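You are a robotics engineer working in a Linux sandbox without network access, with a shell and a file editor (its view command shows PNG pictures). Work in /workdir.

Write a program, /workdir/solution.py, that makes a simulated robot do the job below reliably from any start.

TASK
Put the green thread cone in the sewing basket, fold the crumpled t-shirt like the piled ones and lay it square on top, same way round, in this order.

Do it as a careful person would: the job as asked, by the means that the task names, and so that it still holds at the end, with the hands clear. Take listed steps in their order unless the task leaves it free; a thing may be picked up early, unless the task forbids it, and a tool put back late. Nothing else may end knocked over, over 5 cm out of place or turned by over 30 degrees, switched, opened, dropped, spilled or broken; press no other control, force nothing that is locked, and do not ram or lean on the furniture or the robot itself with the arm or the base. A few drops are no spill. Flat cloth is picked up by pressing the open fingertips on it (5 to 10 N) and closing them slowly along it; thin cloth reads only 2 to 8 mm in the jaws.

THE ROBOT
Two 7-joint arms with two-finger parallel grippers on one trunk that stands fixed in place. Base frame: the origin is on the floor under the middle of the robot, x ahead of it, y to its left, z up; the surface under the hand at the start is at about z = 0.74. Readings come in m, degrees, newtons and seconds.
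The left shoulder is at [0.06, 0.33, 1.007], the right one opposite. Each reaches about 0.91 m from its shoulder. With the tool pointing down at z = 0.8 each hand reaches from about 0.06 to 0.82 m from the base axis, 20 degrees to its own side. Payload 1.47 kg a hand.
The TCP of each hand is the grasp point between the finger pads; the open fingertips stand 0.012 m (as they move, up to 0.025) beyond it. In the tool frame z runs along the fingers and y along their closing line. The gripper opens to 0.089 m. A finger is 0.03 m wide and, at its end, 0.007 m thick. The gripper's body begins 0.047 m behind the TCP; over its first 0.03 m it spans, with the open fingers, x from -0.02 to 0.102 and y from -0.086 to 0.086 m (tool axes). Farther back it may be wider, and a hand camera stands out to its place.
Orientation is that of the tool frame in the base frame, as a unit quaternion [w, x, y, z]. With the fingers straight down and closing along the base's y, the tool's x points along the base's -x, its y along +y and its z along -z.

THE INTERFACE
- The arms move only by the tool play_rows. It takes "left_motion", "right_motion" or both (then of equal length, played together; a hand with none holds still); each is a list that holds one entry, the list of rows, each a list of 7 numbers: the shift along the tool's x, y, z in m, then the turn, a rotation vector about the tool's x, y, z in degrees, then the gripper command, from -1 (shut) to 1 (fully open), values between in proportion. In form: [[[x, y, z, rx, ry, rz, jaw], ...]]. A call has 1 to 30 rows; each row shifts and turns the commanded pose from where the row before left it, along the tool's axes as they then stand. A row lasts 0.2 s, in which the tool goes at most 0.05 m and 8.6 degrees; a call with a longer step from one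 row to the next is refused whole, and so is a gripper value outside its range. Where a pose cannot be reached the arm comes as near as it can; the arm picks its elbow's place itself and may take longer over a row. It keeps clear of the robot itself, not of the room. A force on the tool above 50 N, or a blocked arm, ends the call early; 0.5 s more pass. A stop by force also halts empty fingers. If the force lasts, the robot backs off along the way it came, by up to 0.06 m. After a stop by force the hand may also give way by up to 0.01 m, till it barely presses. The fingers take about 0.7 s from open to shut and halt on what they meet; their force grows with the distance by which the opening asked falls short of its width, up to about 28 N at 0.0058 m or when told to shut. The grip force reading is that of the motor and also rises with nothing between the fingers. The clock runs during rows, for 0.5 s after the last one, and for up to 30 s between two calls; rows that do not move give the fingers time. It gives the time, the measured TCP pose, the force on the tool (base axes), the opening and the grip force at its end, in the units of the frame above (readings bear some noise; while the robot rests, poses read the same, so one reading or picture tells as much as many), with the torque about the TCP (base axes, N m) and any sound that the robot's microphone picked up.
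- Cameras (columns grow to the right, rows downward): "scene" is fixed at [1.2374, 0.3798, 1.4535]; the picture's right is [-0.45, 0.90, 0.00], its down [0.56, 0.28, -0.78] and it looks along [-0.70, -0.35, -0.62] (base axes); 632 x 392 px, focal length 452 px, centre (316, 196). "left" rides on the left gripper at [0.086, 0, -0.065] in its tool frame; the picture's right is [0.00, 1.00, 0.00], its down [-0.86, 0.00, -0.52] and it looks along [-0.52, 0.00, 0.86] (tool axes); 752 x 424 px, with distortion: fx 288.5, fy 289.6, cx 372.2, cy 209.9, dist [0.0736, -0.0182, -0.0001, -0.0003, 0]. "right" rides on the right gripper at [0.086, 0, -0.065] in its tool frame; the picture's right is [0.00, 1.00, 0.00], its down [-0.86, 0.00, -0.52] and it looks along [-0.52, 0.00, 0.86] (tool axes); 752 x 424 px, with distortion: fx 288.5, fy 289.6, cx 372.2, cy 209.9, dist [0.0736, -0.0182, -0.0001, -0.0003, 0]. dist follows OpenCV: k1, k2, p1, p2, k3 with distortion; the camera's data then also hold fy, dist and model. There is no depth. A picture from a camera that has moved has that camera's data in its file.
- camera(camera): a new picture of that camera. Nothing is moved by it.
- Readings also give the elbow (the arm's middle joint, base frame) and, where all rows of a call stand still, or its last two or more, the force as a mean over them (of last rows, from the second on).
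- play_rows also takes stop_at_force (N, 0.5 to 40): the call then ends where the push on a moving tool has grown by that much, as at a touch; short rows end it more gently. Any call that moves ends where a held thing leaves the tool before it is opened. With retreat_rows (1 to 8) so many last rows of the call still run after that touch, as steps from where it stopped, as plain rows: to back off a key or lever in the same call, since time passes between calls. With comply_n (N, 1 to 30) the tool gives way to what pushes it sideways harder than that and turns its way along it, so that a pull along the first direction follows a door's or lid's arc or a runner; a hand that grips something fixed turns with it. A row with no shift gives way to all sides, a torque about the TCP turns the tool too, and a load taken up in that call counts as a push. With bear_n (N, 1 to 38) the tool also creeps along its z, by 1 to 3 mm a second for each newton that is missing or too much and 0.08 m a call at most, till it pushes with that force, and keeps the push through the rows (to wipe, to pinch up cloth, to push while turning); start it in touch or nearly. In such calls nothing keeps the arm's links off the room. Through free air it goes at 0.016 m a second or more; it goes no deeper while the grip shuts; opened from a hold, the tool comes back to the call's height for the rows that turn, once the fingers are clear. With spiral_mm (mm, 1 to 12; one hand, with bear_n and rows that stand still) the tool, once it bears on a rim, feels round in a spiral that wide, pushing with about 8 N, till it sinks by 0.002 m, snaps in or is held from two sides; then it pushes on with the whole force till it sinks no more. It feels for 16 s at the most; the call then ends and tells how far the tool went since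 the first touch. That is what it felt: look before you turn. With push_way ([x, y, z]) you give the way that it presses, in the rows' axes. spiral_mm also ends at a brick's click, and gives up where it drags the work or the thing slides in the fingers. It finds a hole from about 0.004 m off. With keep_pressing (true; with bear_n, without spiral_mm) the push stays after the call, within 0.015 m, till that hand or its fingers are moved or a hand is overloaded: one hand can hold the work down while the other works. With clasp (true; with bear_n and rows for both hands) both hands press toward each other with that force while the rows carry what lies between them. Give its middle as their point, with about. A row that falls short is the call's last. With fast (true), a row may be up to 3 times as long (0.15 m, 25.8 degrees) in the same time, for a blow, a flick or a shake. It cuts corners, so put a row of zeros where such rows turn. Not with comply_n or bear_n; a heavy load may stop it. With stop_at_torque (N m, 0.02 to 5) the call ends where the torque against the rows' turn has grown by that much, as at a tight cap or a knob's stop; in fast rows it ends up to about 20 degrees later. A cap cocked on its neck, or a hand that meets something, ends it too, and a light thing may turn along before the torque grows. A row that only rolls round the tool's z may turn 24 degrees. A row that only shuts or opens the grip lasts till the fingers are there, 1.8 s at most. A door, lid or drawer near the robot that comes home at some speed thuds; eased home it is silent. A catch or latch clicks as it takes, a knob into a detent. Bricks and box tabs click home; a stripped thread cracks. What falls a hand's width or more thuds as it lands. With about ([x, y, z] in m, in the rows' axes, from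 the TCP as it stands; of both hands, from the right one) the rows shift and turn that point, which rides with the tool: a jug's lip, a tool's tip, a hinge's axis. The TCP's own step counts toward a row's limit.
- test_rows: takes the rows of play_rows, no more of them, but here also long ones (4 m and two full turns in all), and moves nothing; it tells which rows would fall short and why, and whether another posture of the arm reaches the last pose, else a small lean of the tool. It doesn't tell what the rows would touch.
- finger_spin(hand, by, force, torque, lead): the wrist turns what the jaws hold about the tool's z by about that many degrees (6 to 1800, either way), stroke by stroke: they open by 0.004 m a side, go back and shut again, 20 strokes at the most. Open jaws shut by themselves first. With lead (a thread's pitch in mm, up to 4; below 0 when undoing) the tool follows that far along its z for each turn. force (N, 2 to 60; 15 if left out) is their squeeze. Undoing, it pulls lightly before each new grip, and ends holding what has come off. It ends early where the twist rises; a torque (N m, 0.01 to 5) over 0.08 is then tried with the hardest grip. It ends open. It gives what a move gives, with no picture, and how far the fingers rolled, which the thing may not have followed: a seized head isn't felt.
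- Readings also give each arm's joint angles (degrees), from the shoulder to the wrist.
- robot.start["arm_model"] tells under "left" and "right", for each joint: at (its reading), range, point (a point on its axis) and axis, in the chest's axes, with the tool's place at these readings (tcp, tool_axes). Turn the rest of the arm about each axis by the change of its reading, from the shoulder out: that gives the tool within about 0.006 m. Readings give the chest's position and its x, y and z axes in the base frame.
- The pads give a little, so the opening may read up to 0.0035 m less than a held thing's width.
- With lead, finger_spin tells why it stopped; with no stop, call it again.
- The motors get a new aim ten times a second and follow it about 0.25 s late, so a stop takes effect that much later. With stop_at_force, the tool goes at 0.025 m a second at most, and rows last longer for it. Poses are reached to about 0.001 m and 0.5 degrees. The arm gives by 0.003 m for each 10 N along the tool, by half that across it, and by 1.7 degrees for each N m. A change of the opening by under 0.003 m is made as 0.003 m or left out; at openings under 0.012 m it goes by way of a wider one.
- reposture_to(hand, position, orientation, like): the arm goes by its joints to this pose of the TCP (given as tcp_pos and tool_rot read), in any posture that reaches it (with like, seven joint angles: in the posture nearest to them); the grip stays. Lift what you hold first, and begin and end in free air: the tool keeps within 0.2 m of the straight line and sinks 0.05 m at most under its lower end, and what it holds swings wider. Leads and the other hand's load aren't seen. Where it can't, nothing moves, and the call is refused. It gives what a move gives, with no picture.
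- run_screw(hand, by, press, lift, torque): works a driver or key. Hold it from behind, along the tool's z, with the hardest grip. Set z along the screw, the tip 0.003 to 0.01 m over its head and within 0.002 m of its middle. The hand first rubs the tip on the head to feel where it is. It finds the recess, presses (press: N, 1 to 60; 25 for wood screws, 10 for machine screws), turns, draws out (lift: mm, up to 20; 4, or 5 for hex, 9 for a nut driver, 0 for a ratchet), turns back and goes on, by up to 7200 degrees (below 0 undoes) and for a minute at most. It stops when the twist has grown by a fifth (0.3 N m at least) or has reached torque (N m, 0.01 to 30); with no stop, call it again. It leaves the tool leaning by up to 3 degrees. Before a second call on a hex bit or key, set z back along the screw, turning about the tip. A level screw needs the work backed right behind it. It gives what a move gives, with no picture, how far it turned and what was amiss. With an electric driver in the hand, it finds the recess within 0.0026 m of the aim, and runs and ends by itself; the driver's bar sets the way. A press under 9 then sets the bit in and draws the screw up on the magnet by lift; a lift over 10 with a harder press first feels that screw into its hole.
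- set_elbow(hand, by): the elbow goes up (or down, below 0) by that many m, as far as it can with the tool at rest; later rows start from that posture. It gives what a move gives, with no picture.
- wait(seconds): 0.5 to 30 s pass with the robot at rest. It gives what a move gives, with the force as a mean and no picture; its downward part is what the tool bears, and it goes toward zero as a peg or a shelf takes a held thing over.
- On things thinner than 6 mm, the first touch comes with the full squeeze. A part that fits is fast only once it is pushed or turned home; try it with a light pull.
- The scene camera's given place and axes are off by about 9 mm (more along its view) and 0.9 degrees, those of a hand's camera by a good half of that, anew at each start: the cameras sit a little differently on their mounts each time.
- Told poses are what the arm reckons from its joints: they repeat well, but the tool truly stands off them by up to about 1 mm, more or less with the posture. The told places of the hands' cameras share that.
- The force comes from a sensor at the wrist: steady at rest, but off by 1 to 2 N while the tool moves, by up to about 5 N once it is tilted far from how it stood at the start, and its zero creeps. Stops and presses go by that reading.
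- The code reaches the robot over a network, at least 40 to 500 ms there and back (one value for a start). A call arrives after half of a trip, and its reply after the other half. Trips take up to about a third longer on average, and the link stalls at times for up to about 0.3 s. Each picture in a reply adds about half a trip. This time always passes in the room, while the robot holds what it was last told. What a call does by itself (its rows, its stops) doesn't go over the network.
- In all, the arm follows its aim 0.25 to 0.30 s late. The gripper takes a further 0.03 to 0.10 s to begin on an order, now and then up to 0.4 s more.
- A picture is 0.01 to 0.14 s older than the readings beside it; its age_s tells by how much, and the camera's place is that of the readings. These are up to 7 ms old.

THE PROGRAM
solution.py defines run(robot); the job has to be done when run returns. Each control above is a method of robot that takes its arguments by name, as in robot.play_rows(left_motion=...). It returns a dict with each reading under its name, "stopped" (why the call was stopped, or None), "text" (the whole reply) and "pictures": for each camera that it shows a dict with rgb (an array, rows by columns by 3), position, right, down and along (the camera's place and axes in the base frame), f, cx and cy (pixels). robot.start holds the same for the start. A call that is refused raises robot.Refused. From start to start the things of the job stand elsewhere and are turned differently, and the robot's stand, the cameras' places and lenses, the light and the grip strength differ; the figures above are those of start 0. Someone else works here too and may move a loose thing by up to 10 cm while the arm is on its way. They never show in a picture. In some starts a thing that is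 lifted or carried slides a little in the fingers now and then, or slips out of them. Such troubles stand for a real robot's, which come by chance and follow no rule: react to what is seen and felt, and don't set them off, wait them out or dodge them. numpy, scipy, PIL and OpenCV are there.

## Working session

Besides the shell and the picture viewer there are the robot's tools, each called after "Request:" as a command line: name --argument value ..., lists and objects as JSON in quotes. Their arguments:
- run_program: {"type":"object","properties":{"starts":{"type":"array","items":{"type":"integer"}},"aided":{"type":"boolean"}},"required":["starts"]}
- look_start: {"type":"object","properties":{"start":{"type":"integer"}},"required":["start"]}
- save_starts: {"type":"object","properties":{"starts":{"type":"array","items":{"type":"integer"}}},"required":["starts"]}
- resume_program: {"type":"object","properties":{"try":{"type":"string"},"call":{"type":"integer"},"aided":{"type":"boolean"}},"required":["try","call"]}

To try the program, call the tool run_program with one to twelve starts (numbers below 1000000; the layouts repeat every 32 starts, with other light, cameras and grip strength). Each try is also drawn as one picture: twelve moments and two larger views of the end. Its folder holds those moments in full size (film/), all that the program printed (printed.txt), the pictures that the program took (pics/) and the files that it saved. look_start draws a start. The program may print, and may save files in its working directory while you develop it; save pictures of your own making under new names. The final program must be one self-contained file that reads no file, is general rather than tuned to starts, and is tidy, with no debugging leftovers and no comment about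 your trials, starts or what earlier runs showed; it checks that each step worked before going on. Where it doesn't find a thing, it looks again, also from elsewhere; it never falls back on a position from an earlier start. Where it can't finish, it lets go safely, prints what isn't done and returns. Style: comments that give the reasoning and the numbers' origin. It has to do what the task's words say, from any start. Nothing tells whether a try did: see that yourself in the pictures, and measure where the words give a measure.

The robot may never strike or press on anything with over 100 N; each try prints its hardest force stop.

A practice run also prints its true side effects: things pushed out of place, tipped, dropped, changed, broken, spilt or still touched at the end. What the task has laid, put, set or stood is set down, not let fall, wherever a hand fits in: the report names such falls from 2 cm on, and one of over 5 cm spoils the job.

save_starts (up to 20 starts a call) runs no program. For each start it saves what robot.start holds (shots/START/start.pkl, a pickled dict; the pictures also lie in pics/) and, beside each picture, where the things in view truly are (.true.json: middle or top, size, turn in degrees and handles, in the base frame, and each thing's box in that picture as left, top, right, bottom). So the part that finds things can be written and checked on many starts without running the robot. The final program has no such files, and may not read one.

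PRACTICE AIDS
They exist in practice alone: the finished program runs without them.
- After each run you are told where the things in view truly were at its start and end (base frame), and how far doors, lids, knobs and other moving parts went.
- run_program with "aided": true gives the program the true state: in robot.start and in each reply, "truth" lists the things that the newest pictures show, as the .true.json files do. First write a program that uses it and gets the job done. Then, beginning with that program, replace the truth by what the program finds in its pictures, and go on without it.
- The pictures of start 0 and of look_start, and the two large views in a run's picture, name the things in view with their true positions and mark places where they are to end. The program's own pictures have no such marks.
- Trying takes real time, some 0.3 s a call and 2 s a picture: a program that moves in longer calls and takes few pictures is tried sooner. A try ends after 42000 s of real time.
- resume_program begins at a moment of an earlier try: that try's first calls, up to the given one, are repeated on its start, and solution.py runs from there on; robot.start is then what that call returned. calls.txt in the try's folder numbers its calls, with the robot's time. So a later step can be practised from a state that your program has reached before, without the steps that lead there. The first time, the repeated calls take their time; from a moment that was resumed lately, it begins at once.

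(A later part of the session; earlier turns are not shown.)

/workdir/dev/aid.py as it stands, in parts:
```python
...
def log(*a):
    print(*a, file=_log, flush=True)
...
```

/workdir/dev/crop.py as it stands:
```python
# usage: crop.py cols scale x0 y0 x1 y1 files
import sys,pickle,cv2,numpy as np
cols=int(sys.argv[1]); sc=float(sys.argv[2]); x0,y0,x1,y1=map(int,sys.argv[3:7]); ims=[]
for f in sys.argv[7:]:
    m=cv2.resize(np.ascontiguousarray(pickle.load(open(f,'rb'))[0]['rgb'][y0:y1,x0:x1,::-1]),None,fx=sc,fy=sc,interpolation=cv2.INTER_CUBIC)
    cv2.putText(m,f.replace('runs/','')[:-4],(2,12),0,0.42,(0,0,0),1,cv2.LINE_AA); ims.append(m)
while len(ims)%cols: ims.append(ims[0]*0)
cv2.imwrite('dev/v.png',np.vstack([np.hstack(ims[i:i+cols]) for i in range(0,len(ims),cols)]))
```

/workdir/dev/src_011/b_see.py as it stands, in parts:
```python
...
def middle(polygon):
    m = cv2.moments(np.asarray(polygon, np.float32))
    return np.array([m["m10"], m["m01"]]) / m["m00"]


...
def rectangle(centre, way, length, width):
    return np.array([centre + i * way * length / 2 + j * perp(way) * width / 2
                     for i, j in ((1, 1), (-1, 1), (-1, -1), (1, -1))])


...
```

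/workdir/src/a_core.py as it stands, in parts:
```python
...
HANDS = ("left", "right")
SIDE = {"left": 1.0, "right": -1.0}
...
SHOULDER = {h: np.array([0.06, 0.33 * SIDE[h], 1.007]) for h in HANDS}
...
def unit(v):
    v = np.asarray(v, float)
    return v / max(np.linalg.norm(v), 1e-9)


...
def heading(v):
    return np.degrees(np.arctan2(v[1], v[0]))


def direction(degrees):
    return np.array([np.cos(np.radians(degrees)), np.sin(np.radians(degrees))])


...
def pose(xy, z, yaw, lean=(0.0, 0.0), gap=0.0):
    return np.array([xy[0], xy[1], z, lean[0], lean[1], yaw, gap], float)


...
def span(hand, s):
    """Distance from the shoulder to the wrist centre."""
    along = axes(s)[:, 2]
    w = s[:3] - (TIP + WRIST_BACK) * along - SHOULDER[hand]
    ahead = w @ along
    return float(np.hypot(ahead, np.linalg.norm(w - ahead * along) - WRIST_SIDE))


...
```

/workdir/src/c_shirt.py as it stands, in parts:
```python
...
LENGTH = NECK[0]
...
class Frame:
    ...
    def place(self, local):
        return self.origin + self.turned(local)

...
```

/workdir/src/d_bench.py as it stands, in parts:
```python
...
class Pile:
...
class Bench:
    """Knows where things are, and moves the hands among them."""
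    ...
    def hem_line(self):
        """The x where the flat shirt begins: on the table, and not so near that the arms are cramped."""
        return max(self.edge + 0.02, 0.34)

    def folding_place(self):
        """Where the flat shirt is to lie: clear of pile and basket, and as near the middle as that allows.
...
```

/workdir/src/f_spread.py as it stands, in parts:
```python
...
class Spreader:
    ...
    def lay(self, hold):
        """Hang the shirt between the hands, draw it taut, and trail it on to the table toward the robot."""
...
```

View /workdir/dev/v.png

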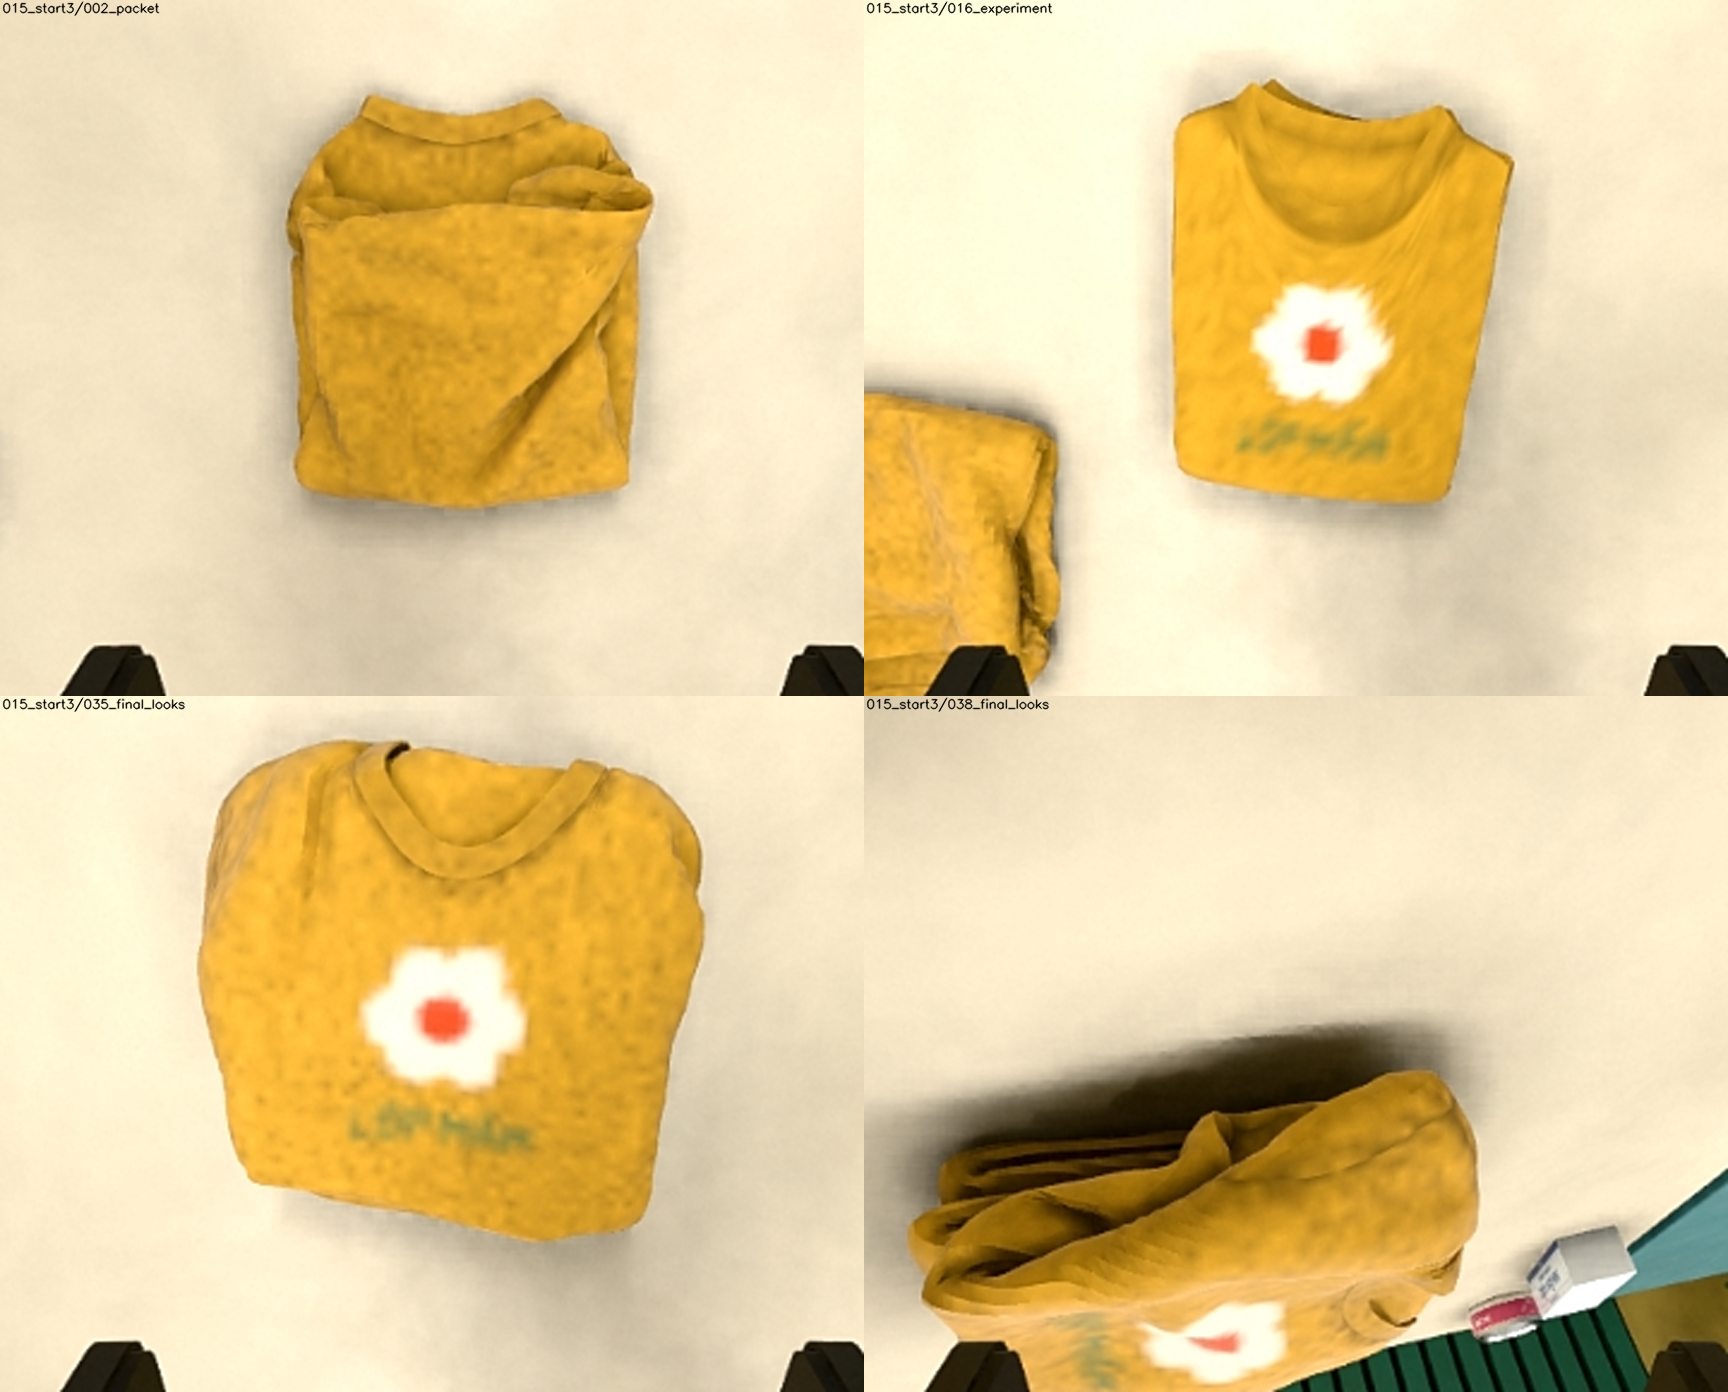

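```bash
cd /workdir && python3 dev/crop.py 1 5 260 130 450 300 runs/015_start3/027*.pkl; python3 - <<'EOF'
import pickle,glob
p=pickle.load(open(glob.glob('/workdir/runs/015_start3/027*.pkl')[0],'rb'))
print([t for t in p[1] if t['name']=='yellow t-shirt'], p[2]['left_tcp_pos'],p[2]['right_tcp_pos'])
EOF
```

```text
Traceback (most recent call last):
  File "<stdin>", line 3, in <module>
KeyError: 'left_tcp_pos'
```

View /workdir/dev/v.png

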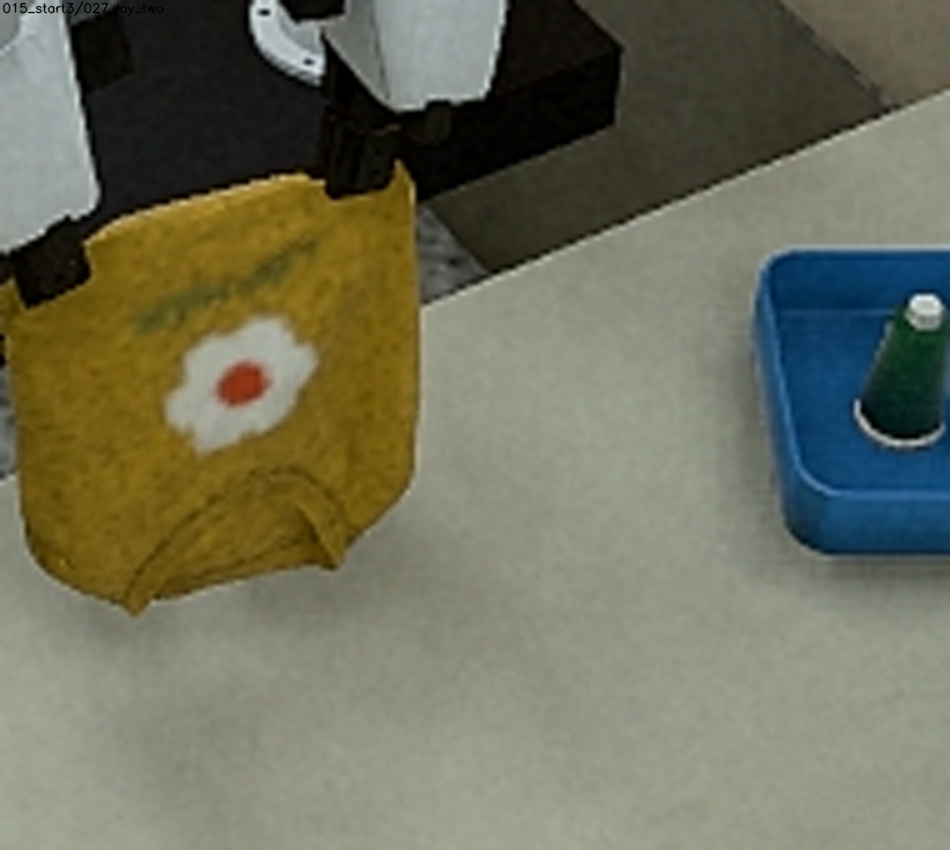

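```bash
cd /workdir && python3 - <<'EOF'
import re,glob
out=[]
for d in sorted(glob.glob('runs/01[12]_start*')):
    L=open(d+'/log.txt').read().splitlines()
    for i,l in enumerate(L):
        if 'TAKE hem True' in l:
            n=next((x for x in L[i:] if ' came ' in x and 'scene' not in x),None)
            if n: out+=glob.glob(d+'/%03d_*.pkl'%int(n.split()[0]))
open('dev/list.txt','w').write(' '.join(out)); print(len(out))
EOF
H=120 W=125 python3 dev/mp.py 6 1.2 $(cat dev/list.txt)
```

```text
29
```

View /workdir/dev/v.png

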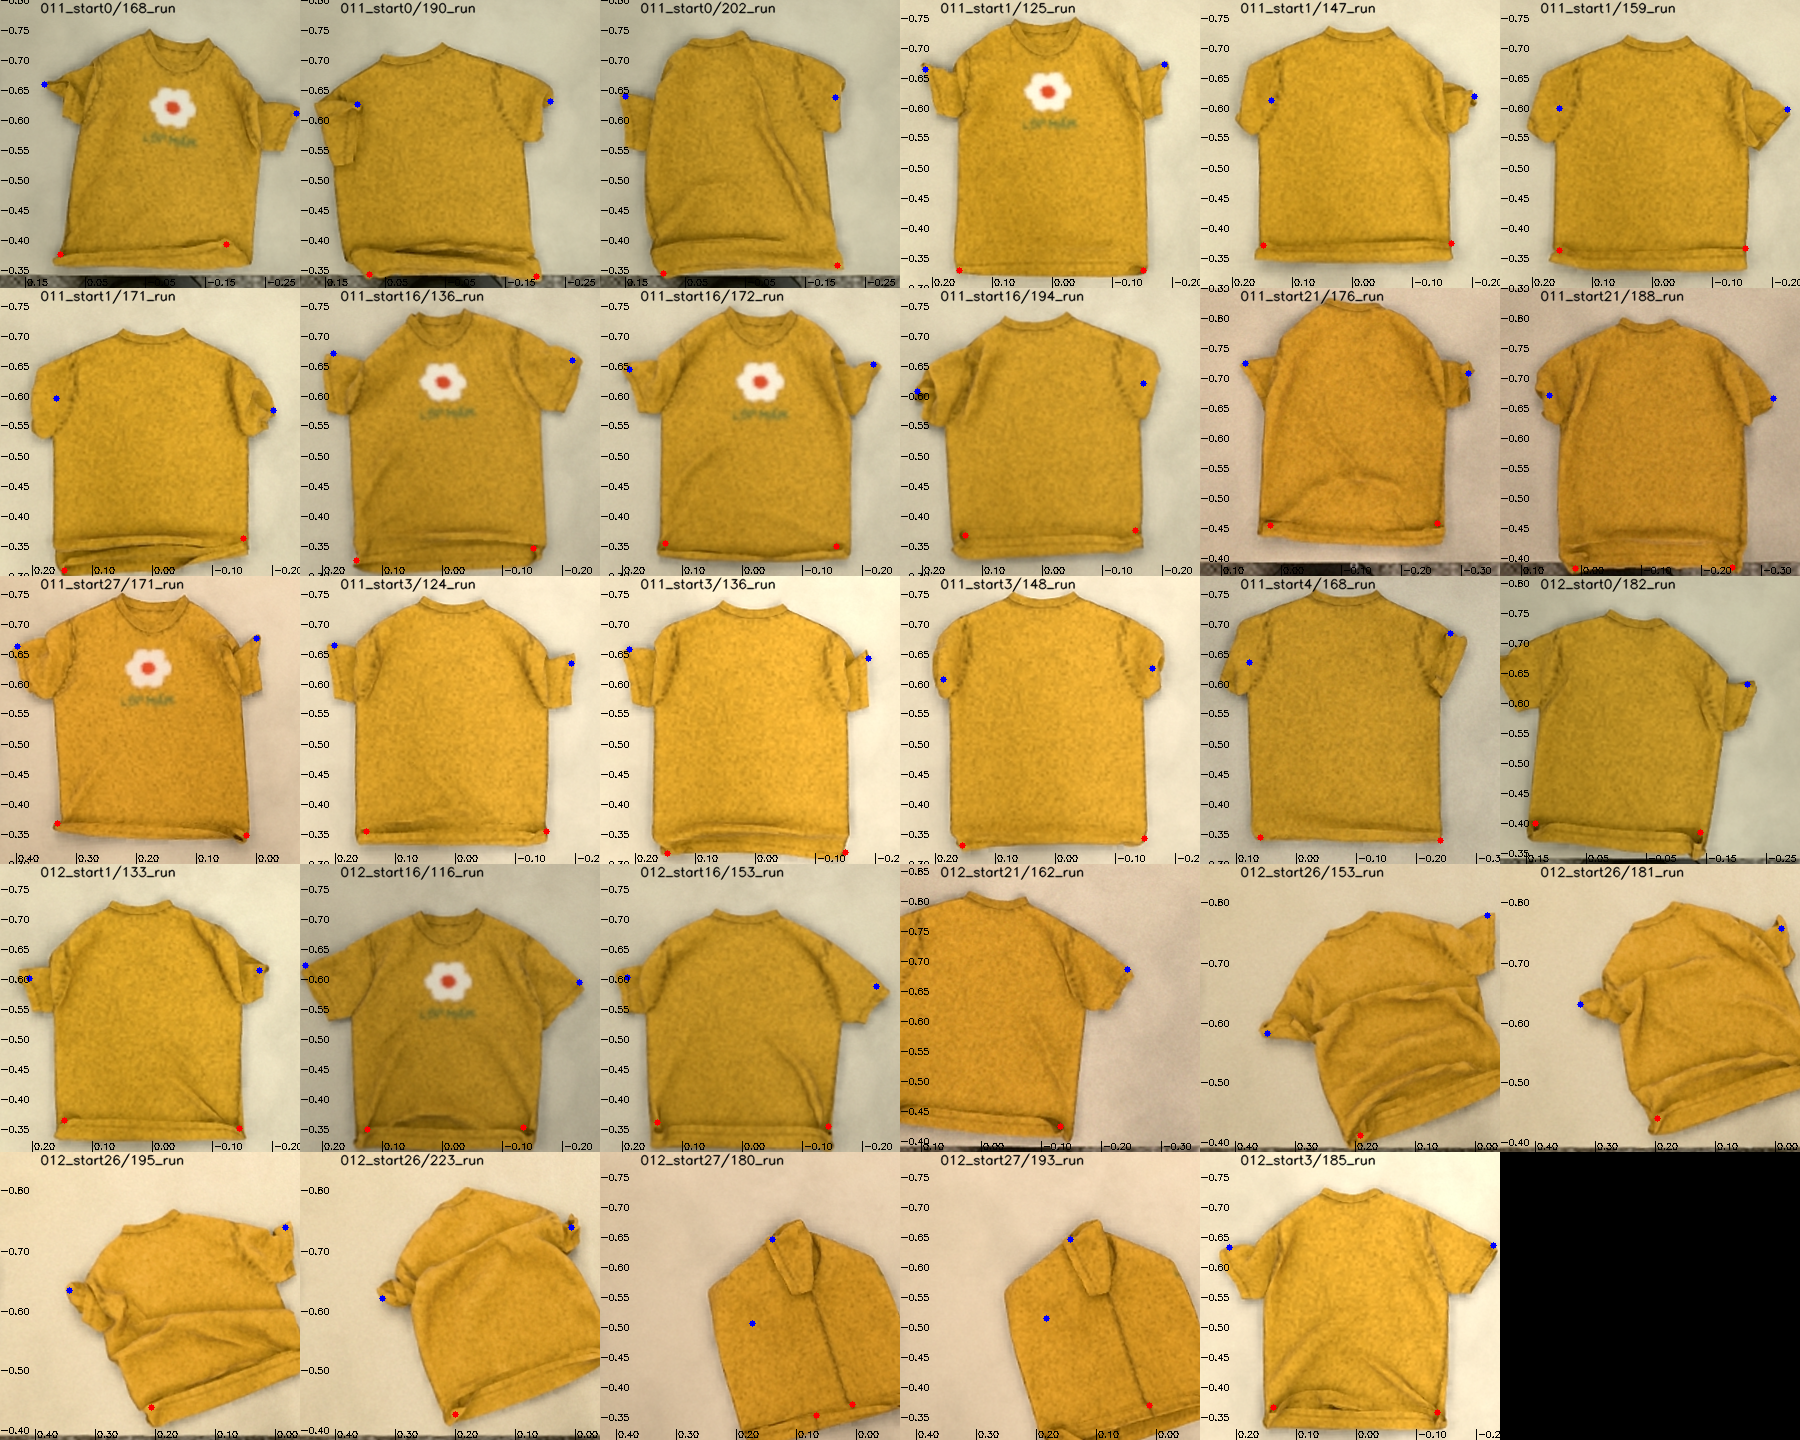

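```bash
cd /workdir && grep -A14 "TAKE hem True" runs/012_start26/log.txt | grep -v came | cut -c1-210 | head -9; grep SURVEY runs/012_start26/log.txt | cut -c1-900; cat dev/all.sh; cat dev/mock.py | head -80
```

```text
   TAKE hem True [array([0.69 , 0.077]), array([0.71 , 0.377])]
144 play lift:1207 t=262.3 r=21 l[0.695 0.355 0.894] F[-0.2  0.5 -0.8] w0.0036 j[-14  37  16  78 -10  66 -50] r[0.684 0.104 0.894] F[1.1 0.  0.3] w0.0032 j[ 44  51 -16  62  14  49  -2]
145 play lay:1220 t=265.9 r=39 l[0.727 0.302 1.207] F[ 1.  -1.1  0.3] w0.0036 j[-10  25  16  54  -2  75 -29] r[0.803 0.055 1.195] F[ 2.4 -0.1  0.4] w0.0032 j[ 26  41   3  56  24  18 -44]
146 play lay:1222 t=267.9 r=22 l[0.72  0.321 1.208] F[ 1.5 -2.4  0.3] w0.0036 j[-12  23  16  57   0  74 -31] r[0.81  0.037 1.195] F[1.9 1.4 0.8] w0.0036 j[ 23  40   5  57  25  18 -46] 
   !! stopped in row 6 (right hand): the force on the tool changed by as much as was asked; the commanded pose now lies on the row's line, as far along as the tool got
147 play lay:1227 t=272.1 r=43 l[0.417 0.202 0.776] F[ 1.4 -2.3  1.3] w0.0036 j[-18   4  38 153 -98  19  81] r[ 0.512 -0.062  0.777] F[1.5 0.6 1.5] w0.0032 j[ 42  23  -9 140   4 -13 -21]
148 play release:806 t=274.9 r=22 l[0.394 0.195 0.881] F[ 1.1 -1.2  1.2] w0.0295 j[  8 -25  22 162 -27  26  20] r[ 0.49  -0.073  0.881] F[ 1.5 -0.4  1.3] w0.0300 j[ 84   2 -54 145 -15   4  -7]
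150 play go_alone:712 t=278.3 r=2 l[0.42  0.579 1.066] F[-0.1 -0.3  0.6] w0.0883 j[ -6  -9 -26 110  -4  78  -6] r[0.46  0.106 1.258] F[ 1.8 -0.3  0.8] w0.0888 j[ 82  10 -33  70 -11  75  51]
151 repo untwist:288 t=279.6 r=1 r[0.46  0.104 1.259] F[ 1.7 -0.5  1. ] w0.0888 j[ 73   8 -22  70 -13  75  52]
   SURVEY {'fix': {'left': [0.0, 0.0, 0.0, 0.0, 0.0, 0.0], 'right': [-0.0023, 0.001, 0.0017, -0.0093, 0.0001, 0.0019]}, 'table': 0.74, 'pile_level': 0.7733, 'pile': {'centre': [0.6559, -0.1675], 'up': [0.9855, 0.1699], 'length': 0.2208, 'width': 0.1849, 'dot': [0.638, -0.17], 'outline': [[0.749, -0.0576], [0.5314, -0.0951], [0.5628, -0.2773], [0.7804, -0.2398]]}, 'basket': [[0.5183, 0.5453], [0.6802, 0.4759], [0.7366, 0.6074], [0.5747, 0.6769]], 'edge': 0.392, 'centre': [0.625, 0.2089]}
for n in ${1:-$(seq 0 31)}; do python3 dev/mock.py $n line,sleeves,flatup,inline,sleeves,flat,half,strip,packet,none 2>&1 | grep -v "^span right 0.1[5-7]\|^  [0-9]" | cut -c1-210 | tail -3 | grep -v "none time.*\[\]"; done
# crude stand-in for the robot: flat painted world, scripted shirt states
import sys,pickle,os,numpy as np,cv2
os.makedirs('/tmp/mock',exist_ok=True)
src=open('/workdir/solution.py').read(); os.chdir('/tmp/mock'); open('log.txt','w')
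G={'__name__':'s'}; exec(compile(src,'solution.py','exec'),G); globals().update({k:v for k,v in G.items() if k[0]!='_'})
n=int(sys.argv[1]); st=pickle.load(open(f'/workdir/shots/{n}/start.pkl','rb')); Lay=pickle.load(open('/workdir/dev/layouts.pkl','rb'))[n]
script=sys.argv[2].split(',') if len(sys.argv)>2 else ['line','diag','sleeves','flatup','inline','sleeves','flat','half','strip','packet','none']
class Mock:
    class Refused(Exception): pass
    def __init__(s):
        s.start=st; s.p={h:np.array(st[h+'_tcp_pos'],float) for h in HANDS}; s.R={h:Rotation.from_quat(np.roll(st[h+'_tool_rot'],-1)).as_matrix() for h in HANDS}
        s.w={h:0.089 for h in HANDS}; s.t=0; s.cone=Lay['cone'].copy(); s.has=None; s.shape='heap'; s.k=0; s.shut={h:False for h in HANDS}; s.maxspan=0; s.mingap=1
    def reply(s,**k):
        d=dict(time=s.t,stopped=None,text='',pictures={})
        for h in HANDS:
            d.update({h+'_tcp_pos':s.p[h].tolist(),h+'_tool_rot':np.roll(Rotation.from_matrix(s.R[h]).as_quat(),1).tolist(),h+'_force':[0,0,0],h+'_gripper_width':max(s.w[h],0.04 if s.has==h else 0.003),h+'_joint angles':[0]*7})
        d.update(k); return d
    def test_rows(s,**k): return dict(text='every row is in reach')
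    def reposture_to(s,hand,position,orientation,like):
        s.p[hand]=np.array(position); s.R[hand]=Rotation.from_quat(np.roll(orientation,-1)).as_matrix(); s.t+=3; return s.reply()
    def play_rows(s,stop_at_force=None,**k):
        both=any(s.shut[h] and s.has!=h for h in HANDS)
        for key,rows in k.items():
            h=key[:-7]; assert 1<=len(rows[0])<=30
            for r in rows[0]:
                assert np.linalg.norm(r[:3])<=0.05 and np.linalg.norm(r[3:6])<=8.6,r
                s.p[h]=s.p[h]+s.R[h]@r[:3]; s.R[h]=s.R[h]@Rotation.from_rotvec(np.radians(r[3:6])).as_matrix(); s.w[h]=(r[6]+1)/2*0.089
                q=Arms.measured(type('A',(),dict(reading=s.reply()))(),h,s.w[h]); sp=span(h,q)
                if sp>0.645 or sp<0.17: print('span',h,round(sp,3),q.round(2),sys._getframe(3).f_code.co_name)
                if hand_points(q)[:,2].min()<0.738 and not stop_at_force: print('table',h,q.round(3),sys._getframe(3).f_code.co_name)
                if s.w[h]<1e-6 and not s.shut[h]:
                    s.shut[h]=True
                    if dist(s.p[h][:2],s.cone)<0.03: s.has=h
                if s.w[h]>0.01 and s.shut[h]:
                    s.shut[h]=False
                    if s.has==h: s.has=None; s.cone=s.p[h][:2].copy()
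        s.t+=0.2*len(rows[0])+0.6
        if both and not any(s.shut.values()) and s.k<len(script): s.shape=script[s.k]; s.k+=1; s.put={h:s.p[h][:2].copy() for h in HANDS}
        return s.reply()
    def camera(s,camera):
        if camera=='scene': return s.reply(pictures={'scene':st['pictures']['scene']})
        b=G['BENCH'][0]; Y=(205,150,35); pic=dict(st['pictures'][camera]); R=s.R[camera]
        pic.update(position=s.p[camera]+R@CAMERA,right=R@[0,1,0],down=R@unit([-.86,0,-.52]),along=R@unit([-.52,0,.86]))
        v=View(pic); im=np.full((424,752,3),90,np.uint8)
        def poly(P,z,c):
            P=sampled(np.array(P),0.01)[0]; px=v.pixels(np.c_[P,np.full(len(P),z)]); px=px[px[:,0]>-999]
            if len(px)>2: cv2.fillPoly(im,[np.round(px*8).astype(np.int32)],c,shift=3)
        def disc(c,r): return [c+r*direction(a) for a in range(0,360,20)]
        e=Lay['edge']; im[:]=(210,200,180); poly([(e-0.4,-1),(e,-1),(e,1),(e-0.4,1)],0.74,(90,90,90))
        poly(rectangle(Lay['basket'],direction(Lay['byaw']),.14,.18),0.79,(30,110,190)); u=direction(np.clip(Lay['pyaw'],-35,35))
        poly(rectangle(Lay['pile'],u,.225,.185),0.782,Y); poly(disc(Lay['pile']-0.015*u,0.012),0.782,(220,60,40)); poly(rectangle(Lay['pile']-0.075*u,u,0.01,0.08),0.782,(150,140,50))
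        f=Frame((b.hem_line(),b.centre[1]),0)
        if s.shape in('flat','flatup','half','strip','packet'):
            if not hasattr(s,'spot'): s.spot=b.folding_place()
            f=s.spot
        hold=[h for h in HANDS if s.shut[h] and s.has!=h]
        if hold and s.shape=='heap':
            p=s.p[hold[0]][:2]; poly(rectangle(p-(0,0.17*SIDE[hold[0]]),direction(90),0.34,0.06),0.745,Y)
        elif s.shape=='heap': poly(rectangle(Lay['heap'],direction(20),0.19,0.17),0.745,Y)
        elif s.shape=='line': poly(rectangle(np.array([b.hem_line()+0.12,b.centre[1]]),direction(90),0.4,0.08),0.745,Y)
        elif s.shape=='none': pass
        elif s.shape in('half','strip','packet'):
            poly(f.place([(max(u,0.205) if s.shape=='packet' else u,np.clip(v,-1 if s.shape=='half' else -0.093,0.093)) for u,v in sampled(PATTERN,0.005)[0]]),0.745,Y)
        elif s.shape=='diag':
            g=Frame(f.origin+(0.08,-0.15),55); poly(g.place([p for p in PATTERN if not (p[0]==0 and p[1]>0)]),0.745,Y); poly(disc(g.place(FLOWER),0.012),0.745,(220,60,40))
        elif s.shape=='sleeves': poly(Frame(f.origin+(0.31,0),180).place([p for p in PATTERN if p[0]<0.39]),0.745,Y)
        elif s.shape=='inline':
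            a,c=s.put['left'],s.put['right']; d=np.array([0,np.sign(b.centre[1]-a[1])*0.2]); poly([a,c,(a+c)/2+d],0.745,Y)
        else:
            poly(f.place(PATTERN),0.745,Y)
            if s.shape=='flatup': poly(disc(f.place(FLOWER),0.012),0.745,(220,60,40))
        if not s.has: poly(disc(s.cone,0.022),0.775,(20,90,40))
        pic['rgb']=im; return dict(pictures={camera:pic})
m=Mock(); G['run'](m); print(n,'edge %.2f y0 %.2f'%(G['BENCH'][0].edge,G['BENCH'][0].centre[1]),hasattr(m,'spot') and (m.spot.origin.round(2).tolist(),m.spot.angle),m.shape,'time %.0f'%m.t,'calls',len(open('log.txt').readlines()),[l.strip()[:90] for l in open('log.txt') if 'TROUBLE' in l or 'TAKE' in l or 'PAIR' in l][:32] if len(sys.argv)>3 else [l.strip()[8:90] for l in open('log.txt') if 'TROUBLE' in l][:4])
```

```bash
cd /workdir && cat > dev/lay.py <<'EOF'
import sys,pickle,glob
exec(''.join(open(f).read() for f in sorted(glob.glob('src/[a-g]_*.py'))))
LAY=pickle.load(open('dev/layouts.pkl','rb'))
def bench_of(n):
    L=LAY[n]; b=Bench.__new__(Bench); b.table=0.74; b.pile_level=0.774; b.edge=L['edge']
    b.basket=rectangle(L['basket'],direction(L['byaw']),.14,.18); u=direction(np.clip(L['pyaw'],-35,35))
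    b.pile=Pile(np.array(L['pile']),u,0.221,0.184,np.array(L['pile']))
    b.centre=np.array([b.hem_line()+LENGTH/2,(b.basket[:,1].min()+b.pile.outline[:,1].max())/2]); return b
EOF
cat > dev/e4.py <<'EOF'
exec(open('dev/lay.py').read())
def mx(f,lean,sm):
    far=0.55
    while any(span(h,pose(f.place((far,SIDE[h]*0.145)),0.74+0.44,180,lean*unit(f.place((far,SIDE[h]*0.145))-SHOULDER[h][:2])))>sm for h in HANDS): far-=0.005
    return far
for n in range(32):
    b=bench_of(n); f=b.folding_place()
    print(n,'edge %.2f y0 %5.2f gap %.2f'%(b.edge,b.centre[1],b.basket[:,1].min()-b.pile.outline[:,1].max()),'pile',b.pile.centre.round(2),'%3.0f'%heading(b.pile.up),'basket',middle(b.basket).round(2),'place',f.origin.round(2),'%3.0f'%f.angle,'far %.2f %.2f %.2f'%(mx(f,70,0.62),mx(f,95,0.625),mx(f,95,0.64)))
EOF
python3 dev/e4.py
```

```text
0 edge 0.38 y0 -0.03 gap 0.51 pile [ 0.77 -0.42] -23 basket [0.62 0.32] place [0.41 0.01]  -5 far 0.47 0.49 0.51
1 edge 0.19 y0  0.01 gap 0.58 pile [ 0.47 -0.41]  24 basket [0.51 0.41] place [ 0.34 -0.  ]   0 far 0.55 0.55 0.55
2 edge 0.36 y0  0.13 gap 0.55 pile [ 0.63 -0.27] -18 basket [0.7  0.49] place [0.41 0.02]  10 far 0.45 0.46 0.48
3 edge 0.28 y0 -0.00 gap 0.60 pile [ 0.6  -0.39]   0 basket [0.5 0.4] place [ 0.34 -0.  ]   0 far 0.55 0.55 0.55
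4 edge 0.21 y0 -0.09 gap 0.61 pile [ 0.53 -0.49]   0 basket [0.38 0.29] place [ 0.34 -0.  ]   0 far 0.55 0.55 0.55
5 edge 0.25 y0 -0.05 gap 0.58 pile [ 0.53 -0.43]   0 basket [0.45 0.34] place [0.34 0.  ]   0 far 0.55 0.55 0.55
6 edge 0.23 y0 -0.09 gap 0.64 pile [ 0.48 -0.5 ]   0 basket [0.42 0.34] place [0.34 0.  ]   0 far 0.55 0.55 0.55
7 edge 0.18 y0  0.06 gap 0.61 pile [ 0.51 -0.34]   0 basket [0.41 0.45] place [0.34 0.01]   0 far 0.55 0.55 0.55
8 edge 0.26 y0  0.13 gap 0.58 pile [ 0.58 -0.29]  24 basket [0.53 0.51] place [ 0.34 -0.  ]  15 far 0.51 0.52 0.54
9 edge 0.19 y0  0.03 gap 0.56 pile [ 0.36 -0.38]  35 basket [0.46 0.39] place [0.34 0.  ]   0 far 0.55 0.55 0.55
10 edge 0.25 y0  0.01 gap 0.67 pile [ 0.5  -0.41]   0 basket [0.59 0.44] place [0.34 0.  ]   0 far 0.55 0.55 0.55
11 edge 0.21 y0  0.10 gap 0.56 pile [ 0.45 -0.27]   0 basket [0.47 0.49] place [ 0.34 -0.  ]   5 far 0.55 0.55 0.55
12 edge 0.19 y0 -0.09 gap 0.55 pile [ 0.43 -0.48]  11 basket [0.47 0.28] place [ 0.34 -0.  ]   0 far 0.55 0.55 0.55
13 edge 0.19 y0 -0.00 gap 0.53 pile [ 0.55 -0.39] -22 basket [0.53 0.37] place [ 0.34 -0.  ]   0 far 0.55 0.55 0.55
14 edge 0.40 y0 -0.09 gap 0.61 pile [ 0.6  -0.48]   0 basket [0.67 0.3 ] place [0.43 0.  ]  -5 far 0.45 0.47 0.48
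15 edge 0.20 y0 -0.01 gap 0.57 pile [ 0.45 -0.43]  35 basket [0.36 0.36] place [0.34 0.  ]   0 far 0.55 0.55 0.55
16 edge 0.19 y0 -0.04 gap 0.65 pile [ 0.48 -0.46]   0 basket [0.37 0.37] place [ 0.34 -0.  ]   0 far 0.55 0.55 0.55
17 edge 0.20 y0  0.05 gap 0.60 pile [ 0.56 -0.35]  -4 basket [0.44 0.45] place [0.34 0.  ]   0 far 0.55 0.55 0.55
18 edge 0.32 y0 -0.13 gap 0.56 pile [ 0.57 -0.52]  10 basket [0.7  0.24] place [0.38 0.  ] -15 far 0.47 0.48 0.50
19 edge 0.23 y0 -0.17 gap 0.61 pile [ 0.55 -0.56]   0 basket [0.52 0.23] place [ 0.34 -0.03] -10 far 0.52 0.53 0.55
20 edge 0.28 y0 -0.10 gap 0.57 pile [ 0.49 -0.48]   4 basket [0.58 0.27] place [ 0.34 -0.01] -10 far 0.52 0.54 0.55
21 edge 0.42 y0 -0.10 gap 0.61 pile [ 0.69 -0.51]  -6 basket [0.59 0.29] place [0.45 0.  ]  -5 far 0.44 0.45 0.47
22 edge 0.28 y0 -0.20 gap 0.59 pile [ 0.59 -0.59]   0 basket [0.53 0.21] place [ 0.34 -0.07]  -5 far 0.53 0.54 0.55
23 edge 0.20 y0  0.10 gap 0.54 pile [ 0.49 -0.26]   0 basket [0.5  0.48] place [0.34 0.01]  10 far 0.52 0.54 0.55
24 edge 0.38 y0 -0.08 gap 0.48 pile [ 0.7  -0.45] -29 basket [0.62 0.27] place [0.43 0.  ] -10 far 0.44 0.45 0.47
25 edge 0.16 y0 -0.11 gap 0.61 pile [ 0.52 -0.51]   0 basket [0.35 0.29] place [ 0.34 -0.  ]   0 far 0.55 0.55 0.55
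26 edge 0.37 y0  0.24 gap 0.47 pile [ 0.61 -0.13] -35 basket [0.62 0.58] place [0.4  0.17]   5 far 0.42 0.43 0.45
27 edge 0.23 y0  0.13 gap 0.69 pile [ 0.5 -0.3]   0 basket [0.45 0.55] place [0.34 0.  ]   5 far 0.55 0.55 0.55
28 edge 0.24 y0 -0.07 gap 0.66 pile [ 0.49 -0.49]   0 basket [0.57 0.34] place [ 0.34 -0.  ]   0 far 0.55 0.55 0.55
29 edge 0.29 y0  0.16 gap 0.64 pile [ 0.65 -0.27] -11 basket [0.63 0.57] place [0.34 0.02]  10 far 0.52 0.53 0.55
30 edge 0.29 y0  0.14 gap 0.66 pile [ 0.55 -0.28]   0 basket [0.6  0.54] place [0.34 0.01]  10 far 0.52 0.54 0.55
31 edge 0.28 y0  0.14 gap 0.61 pile [ 0.64 -0.27]   6 basket [0.6  0.54] place [ 0.34 -0.  ]  15 far 0.51 0.52 0.54
```

```bash
cd /workdir && ls runs/012_start{1,3,21}/*fold_side*.pkl runs/012_start{1,3,21}/*pile_up*.pkl | tr '\n' ' '; C=shirt H=115 W=100 python3 dev/mp.py 4 2.0 $(for s in 1 3 21; do ls runs/012_start$s/*_run.pkl | tail -1; ls runs/012_start$s/*fold_side*.pkl | sed -n '2p;$p'; ls runs/012_start$s/*pile_up*.pkl | sed -n 2p; done)
```

```text
runs/012_start1/146_fold_side.pkl runs/012_start1/158_fold_side.pkl runs/012_start1/161_fold_side.pkl runs/012_start1/174_pile_up.pkl runs/012_start1/178_pile_up.pkl runs/012_start1/183_pile_up.pkl runs/012_start1/185_pile_up.pkl runs/012_start1/187_pile_up.pkl runs/012_start1/190_pile_up.pkl runs/012_start1/194_pile_up.pkl runs/012_start1/197_pile_up.pkl runs/012_start1/198_pile_up.pkl runs/012_start21/172_fold_side.pkl runs/012_start21/175_fold_side.pkl runs/012_start21/186_fold_side.pkl runs/012_start21/189_fold_side.pkl runs/012_start21/199_pile_up.pkl runs/012_start21/202_pile_up.pkl runs/012_start21/207_pile_up.pkl runs/012_start21/209_pile_up.pkl runs/012_start21/211_pile_up.pkl runs/012_start21/214_pile_up.pkl runs/012_start21/219_pile_up.pkl runs/012_start21/222_pile_up.pkl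 runs/012_start21/223_pile_up.pkl runs/012_start3/198_fold_side.pkl runs/012_start3/201_fold_side.pkl runs/012_start3/213_fold_side.pkl runs/012_start3/216_fold_side.pkl runs/012_start3/229_pile_up.pkl runs/012_start3/232_pile_up.pkl runs/012_start3/237_pile_up.pkl runs/012_start3/239_pile_up.pkl runs/012_start3/241_pile_up.pkl runs/012_start3/244_pile_up.pkl runs/012_start3/249_pile_up.pkl runs/012_start3/252_pile_up.pkl runs/012_start3/253_pile_up.pkl 
```

View /workdir/dev/v.png

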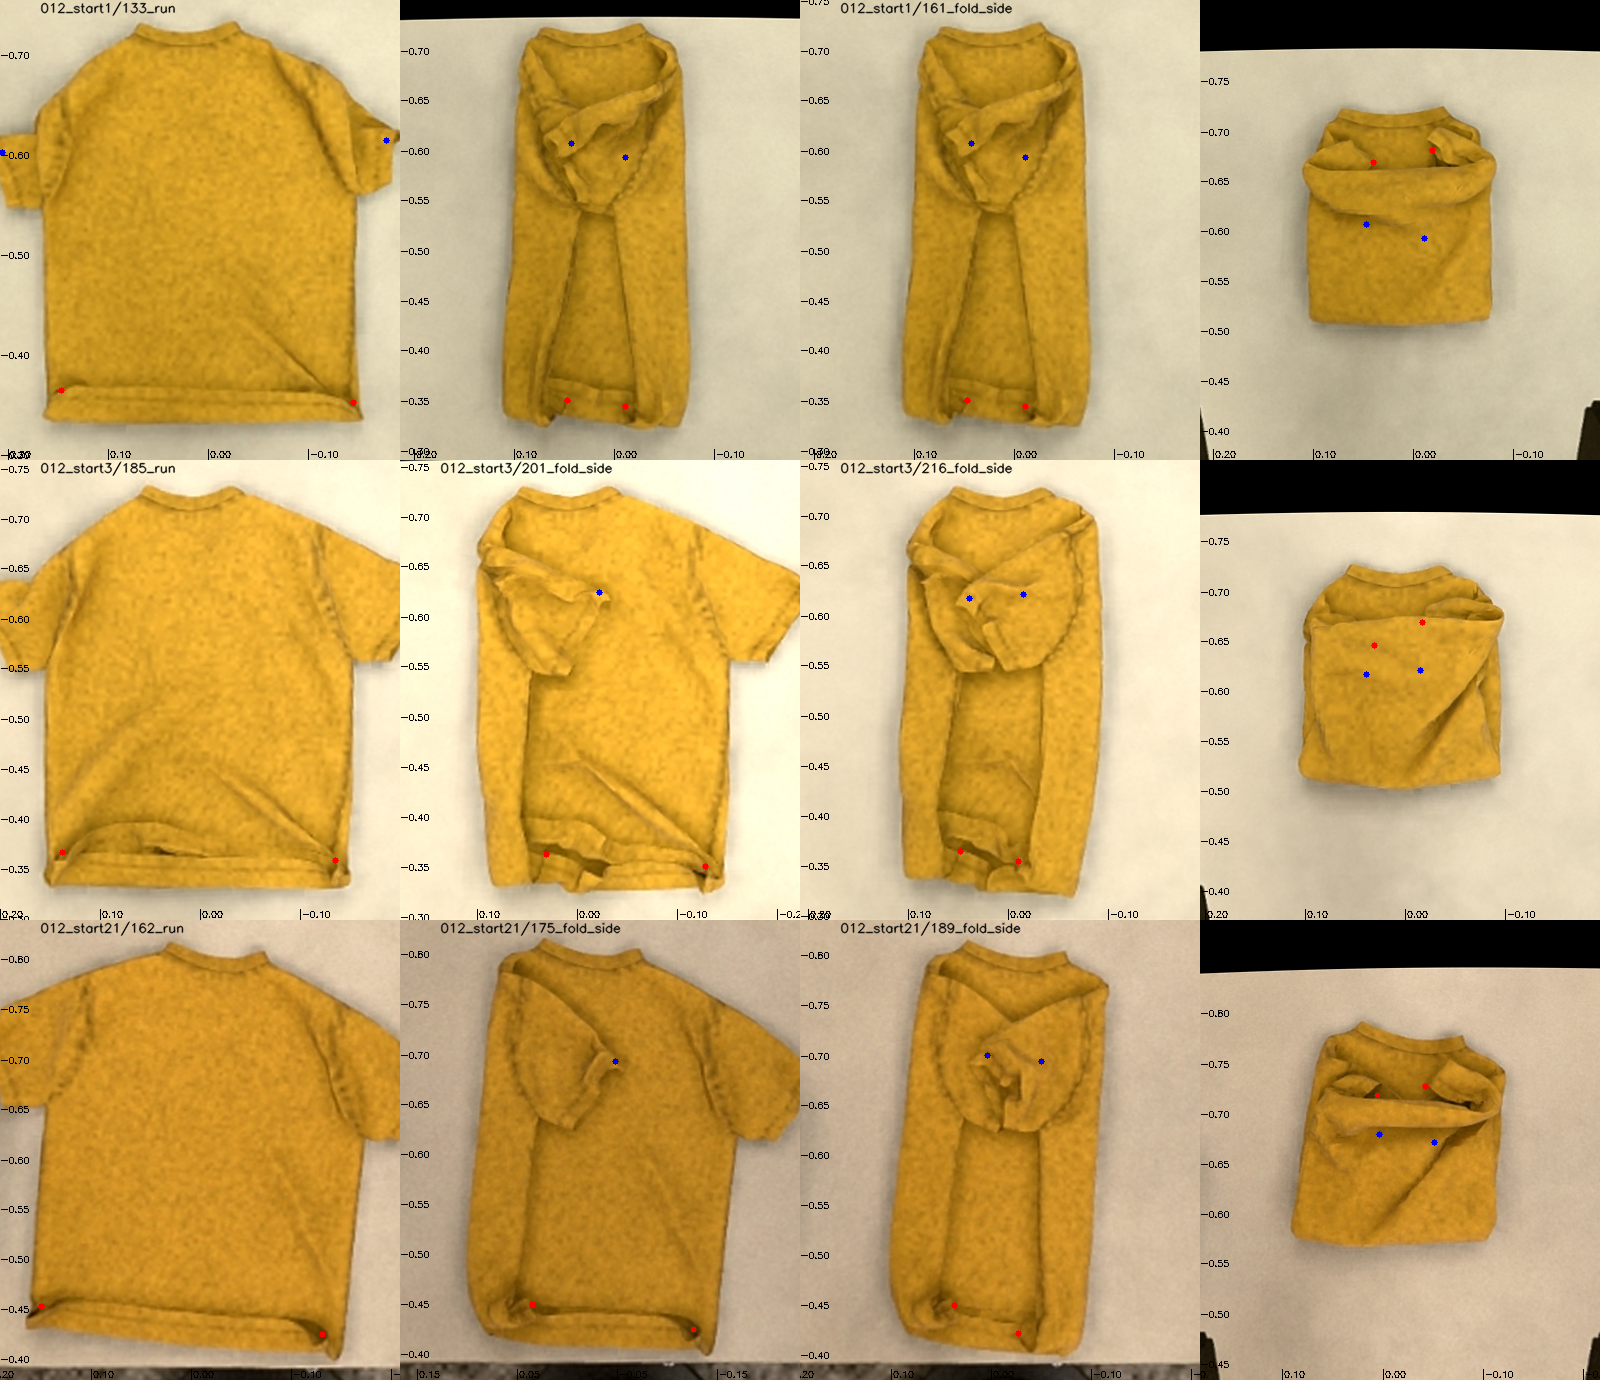

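```bash
cd /workdir && grep -n "TAKE\| came " runs/012_start3/log.txt | cut -c1-90 | sed -n '22,36p'; cat dev/xb.py dev/xmock.py
```

```text
71:   TAKE corners True [array([ 0.485, -0.197]), array([0.509, 0.191])]
80:96 came run:1281 right [([[0.434, -0.176, 0.742], [0.468, -0.158, 0.75], [0.595, 0.083,
86:   TAKE corners True [array([ 0.592, -0.102]), array([ 0.327, -0.204])]
94:108 came run:1281 right [([[0.365, -0.03, 0.746], [0.366, 0.025, 0.749], [0.573, 0.028,
100:   TAKE corners True [array([0.344, 0.158]), array([ 0.337, -0.149])]
109:121 came run:1281 right [([[0.366, -0.024, 0.746], [0.361, 0.035, 0.749], [0.572, 0.05
121:135 came run:1281 right [([[0.432, 0.06, 0.776], [0.432, 0.114, 0.755], [0.401, 0.01, 
127:   TAKE corners True [array([0.473, 0.227]), array([ 0.489, -0.118])]
135:147 came run:1281 right [([[0.381, 0.063, 0.742], [0.346, 0.098, 0.744], [0.479, -0.02
141:   TAKE corners True [array([ 0.498, -0.094]), array([0.356, 0.204])]
150:160 came run:1281 right [([[0.437, 0.112, 0.753], [0.405, 0.164, 0.742], [0.648, 0.083
156:   TAKE sleeves True [array([0.647, 0.093]), array([ 0.302, -0.165])]
163:172 came run:1281 right [([[0.63, -0.109, 0.742], [0.632, 0.147, 0.743], [0.363, 0.244
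169:   TAKE hem True [array([ 0.631, -0.125]), array([0.632, 0.158])]
178:185 came run:1281 right [([[0.359, -0.135, 0.77], [0.367, 0.138, 0.76], [0.634, 0.211,
# usage: xb.py expfile try:call ... : builds solution.py = src + aid + saved bench states + experiment
import sys,glob,pickle,re,numpy as np
np.set_printoptions(legacy='1.25') if hasattr(np,'exceptions') and int(np.__version__[0])>1 else None
def lit(v):
    if isinstance(v,dict): return '{'+','.join('%r:%s'%(k,lit(x)) for k,x in v.items())+'}'
    if isinstance(v,np.ndarray): return 'np.array(%r)'%v.round(5).tolist()
    return repr(float(v)) if v is not None else 'None'
states=[]
for a in sys.argv[2:]:
    t,c=a.split(':'); f=glob.glob('runs/%s/%03d_*.pkl'%(t,int(c)))[0]; st=pickle.load(open(f,'rb'))[3]
    calls=open('runs/%s/calls.txt'%t).read().splitlines()
    states.append('%r:%s'%(a,lit({k:v for k,v in st.items() if k in('fix','table','pile_level','pile','basket','edge','centre','at')})))
src=''.join(open(f).read() for f in sorted(glob.glob('src/[a-g]_*.py')))+open('dev/aid.py').read()
src+='\nSTATES={'+',\n'.join(states)+'}\n'+'''
def run(robot):
    spy=Spy(robot)
    first=spy.wait(seconds=0.5); spy.start=first
    key=min(STATES,key=lambda k:sum(dist(tcp(STATES[k]['at'][h]),first[h+'_tcp_pos']) for h in HANDS)); st=STATES[key]
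    log('resumed',key)
    bench=Bench(spy)
    for k,v in st.items():
        if k=='pile': bench.pile=Pile(v['centre'],v['up'],v['length'],v['width'],v['dot'])
        elif k=='at': bench.arms.at=dict(v)
        else: setattr(bench,k,v)
    try: experiment(bench,key)
    except Trouble as t: print('Not done:',t)
'''+open(sys.argv[1]).read()
open('solution.py','w').write(src)
# kinematic dry run of an experiment: prints span / table / arm-gap faults; pictures come from the saved pkls
import sys,pickle,os,glob,numpy as np
src=open('/workdir/solution.py').read(); os.makedirs('/tmp/mock',exist_ok=True); os.chdir('/tmp/mock'); open('log.txt','w')
G={'__name__':'s'}; exec(compile(src,'solution.py','exec'),G); globals().update({k:v for k,v in G.items() if k[0]!='_'})
key=sys.argv[1]; t,c=key.split(':'); P=pickle.load(open(glob.glob('/workdir/runs/%s/%03d_*.pkl'%(t,int(c)))[0],'rb'))
class Mock:
    class Refused(Exception): pass
    def __init__(s):
        s.s={h:STATES[key]['at'][h] for h in HANDS}; s.p={h:tcp(s.s[h]) for h in HANDS}; s.R={h:axes(s.s[h]) for h in HANDS}; s.w={h:0.089 for h in HANDS}; s.t=0; s.start=s.reply()
    def reply(s,**k):
        d=dict(time=s.t,stopped=None,text='',pictures={})
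        for h in HANDS: d.update({h+'_tcp_pos':s.p[h].tolist(),h+'_tool_rot':np.roll(Rotation.from_matrix(s.R[h]).as_quat(),1).tolist(),h+'_force':[0,0,0],h+'_gripper_width':max(s.w[h],0.003),h+'_joint angles':[0]*7})
        d.update(k); return d
    def wait(s,**k): return s.reply()
    def test_rows(s,**k): return dict(text='ok')
    def reposture_to(s,hand,position,orientation,like):
        s.p[hand]=np.array(position); s.R[hand]=Rotation.from_quat(np.roll(orientation,-1)).as_matrix(); return s.reply()
    def play_rows(s,**k):
        m={a[:-7]:v[0] for a,v in k.items() if a.endswith('_motion')}; worst=1
        for i in range(len(next(iter(m.values())))):
            for h,rows in m.items():
                r=rows[i]; assert k.get('fast') or (np.linalg.norm(r[:3])<=0.05 and np.linalg.norm(r[3:6])<=8.6),r
                s.p[h]=s.p[h]+s.R[h]@r[:3]; s.R[h]=s.R[h]@Rotation.from_rotvec(np.radians(r[3:6])).as_matrix(); s.w[h]=(r[6]+1)/2*0.089
            q={h:Arms.measured(type('A',(),dict(reading=s.reply()))(),h,s.w[h]) for h in HANDS}
            worst=min(worst,gap_between(*(arm_balls(h,q[h]) for h in HANDS)))
            for h in m:
                if not 0.17<span(h,q[h])<0.645: print('span',h,round(span(h,q[h]),3),q[h].round(2))
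            s.t+=0.2
        if worst<0.01: print('arm gap',round(worst,3),[x.round(2) for x in q.values()])
        return s.reply()
    def camera(s,camera): return dict(pictures={camera:P[0]})
G['run'](Mock()); print(''.join(l[:150].rstrip()+'\n' for l in open('log.txt') if l[0]==' '))
```

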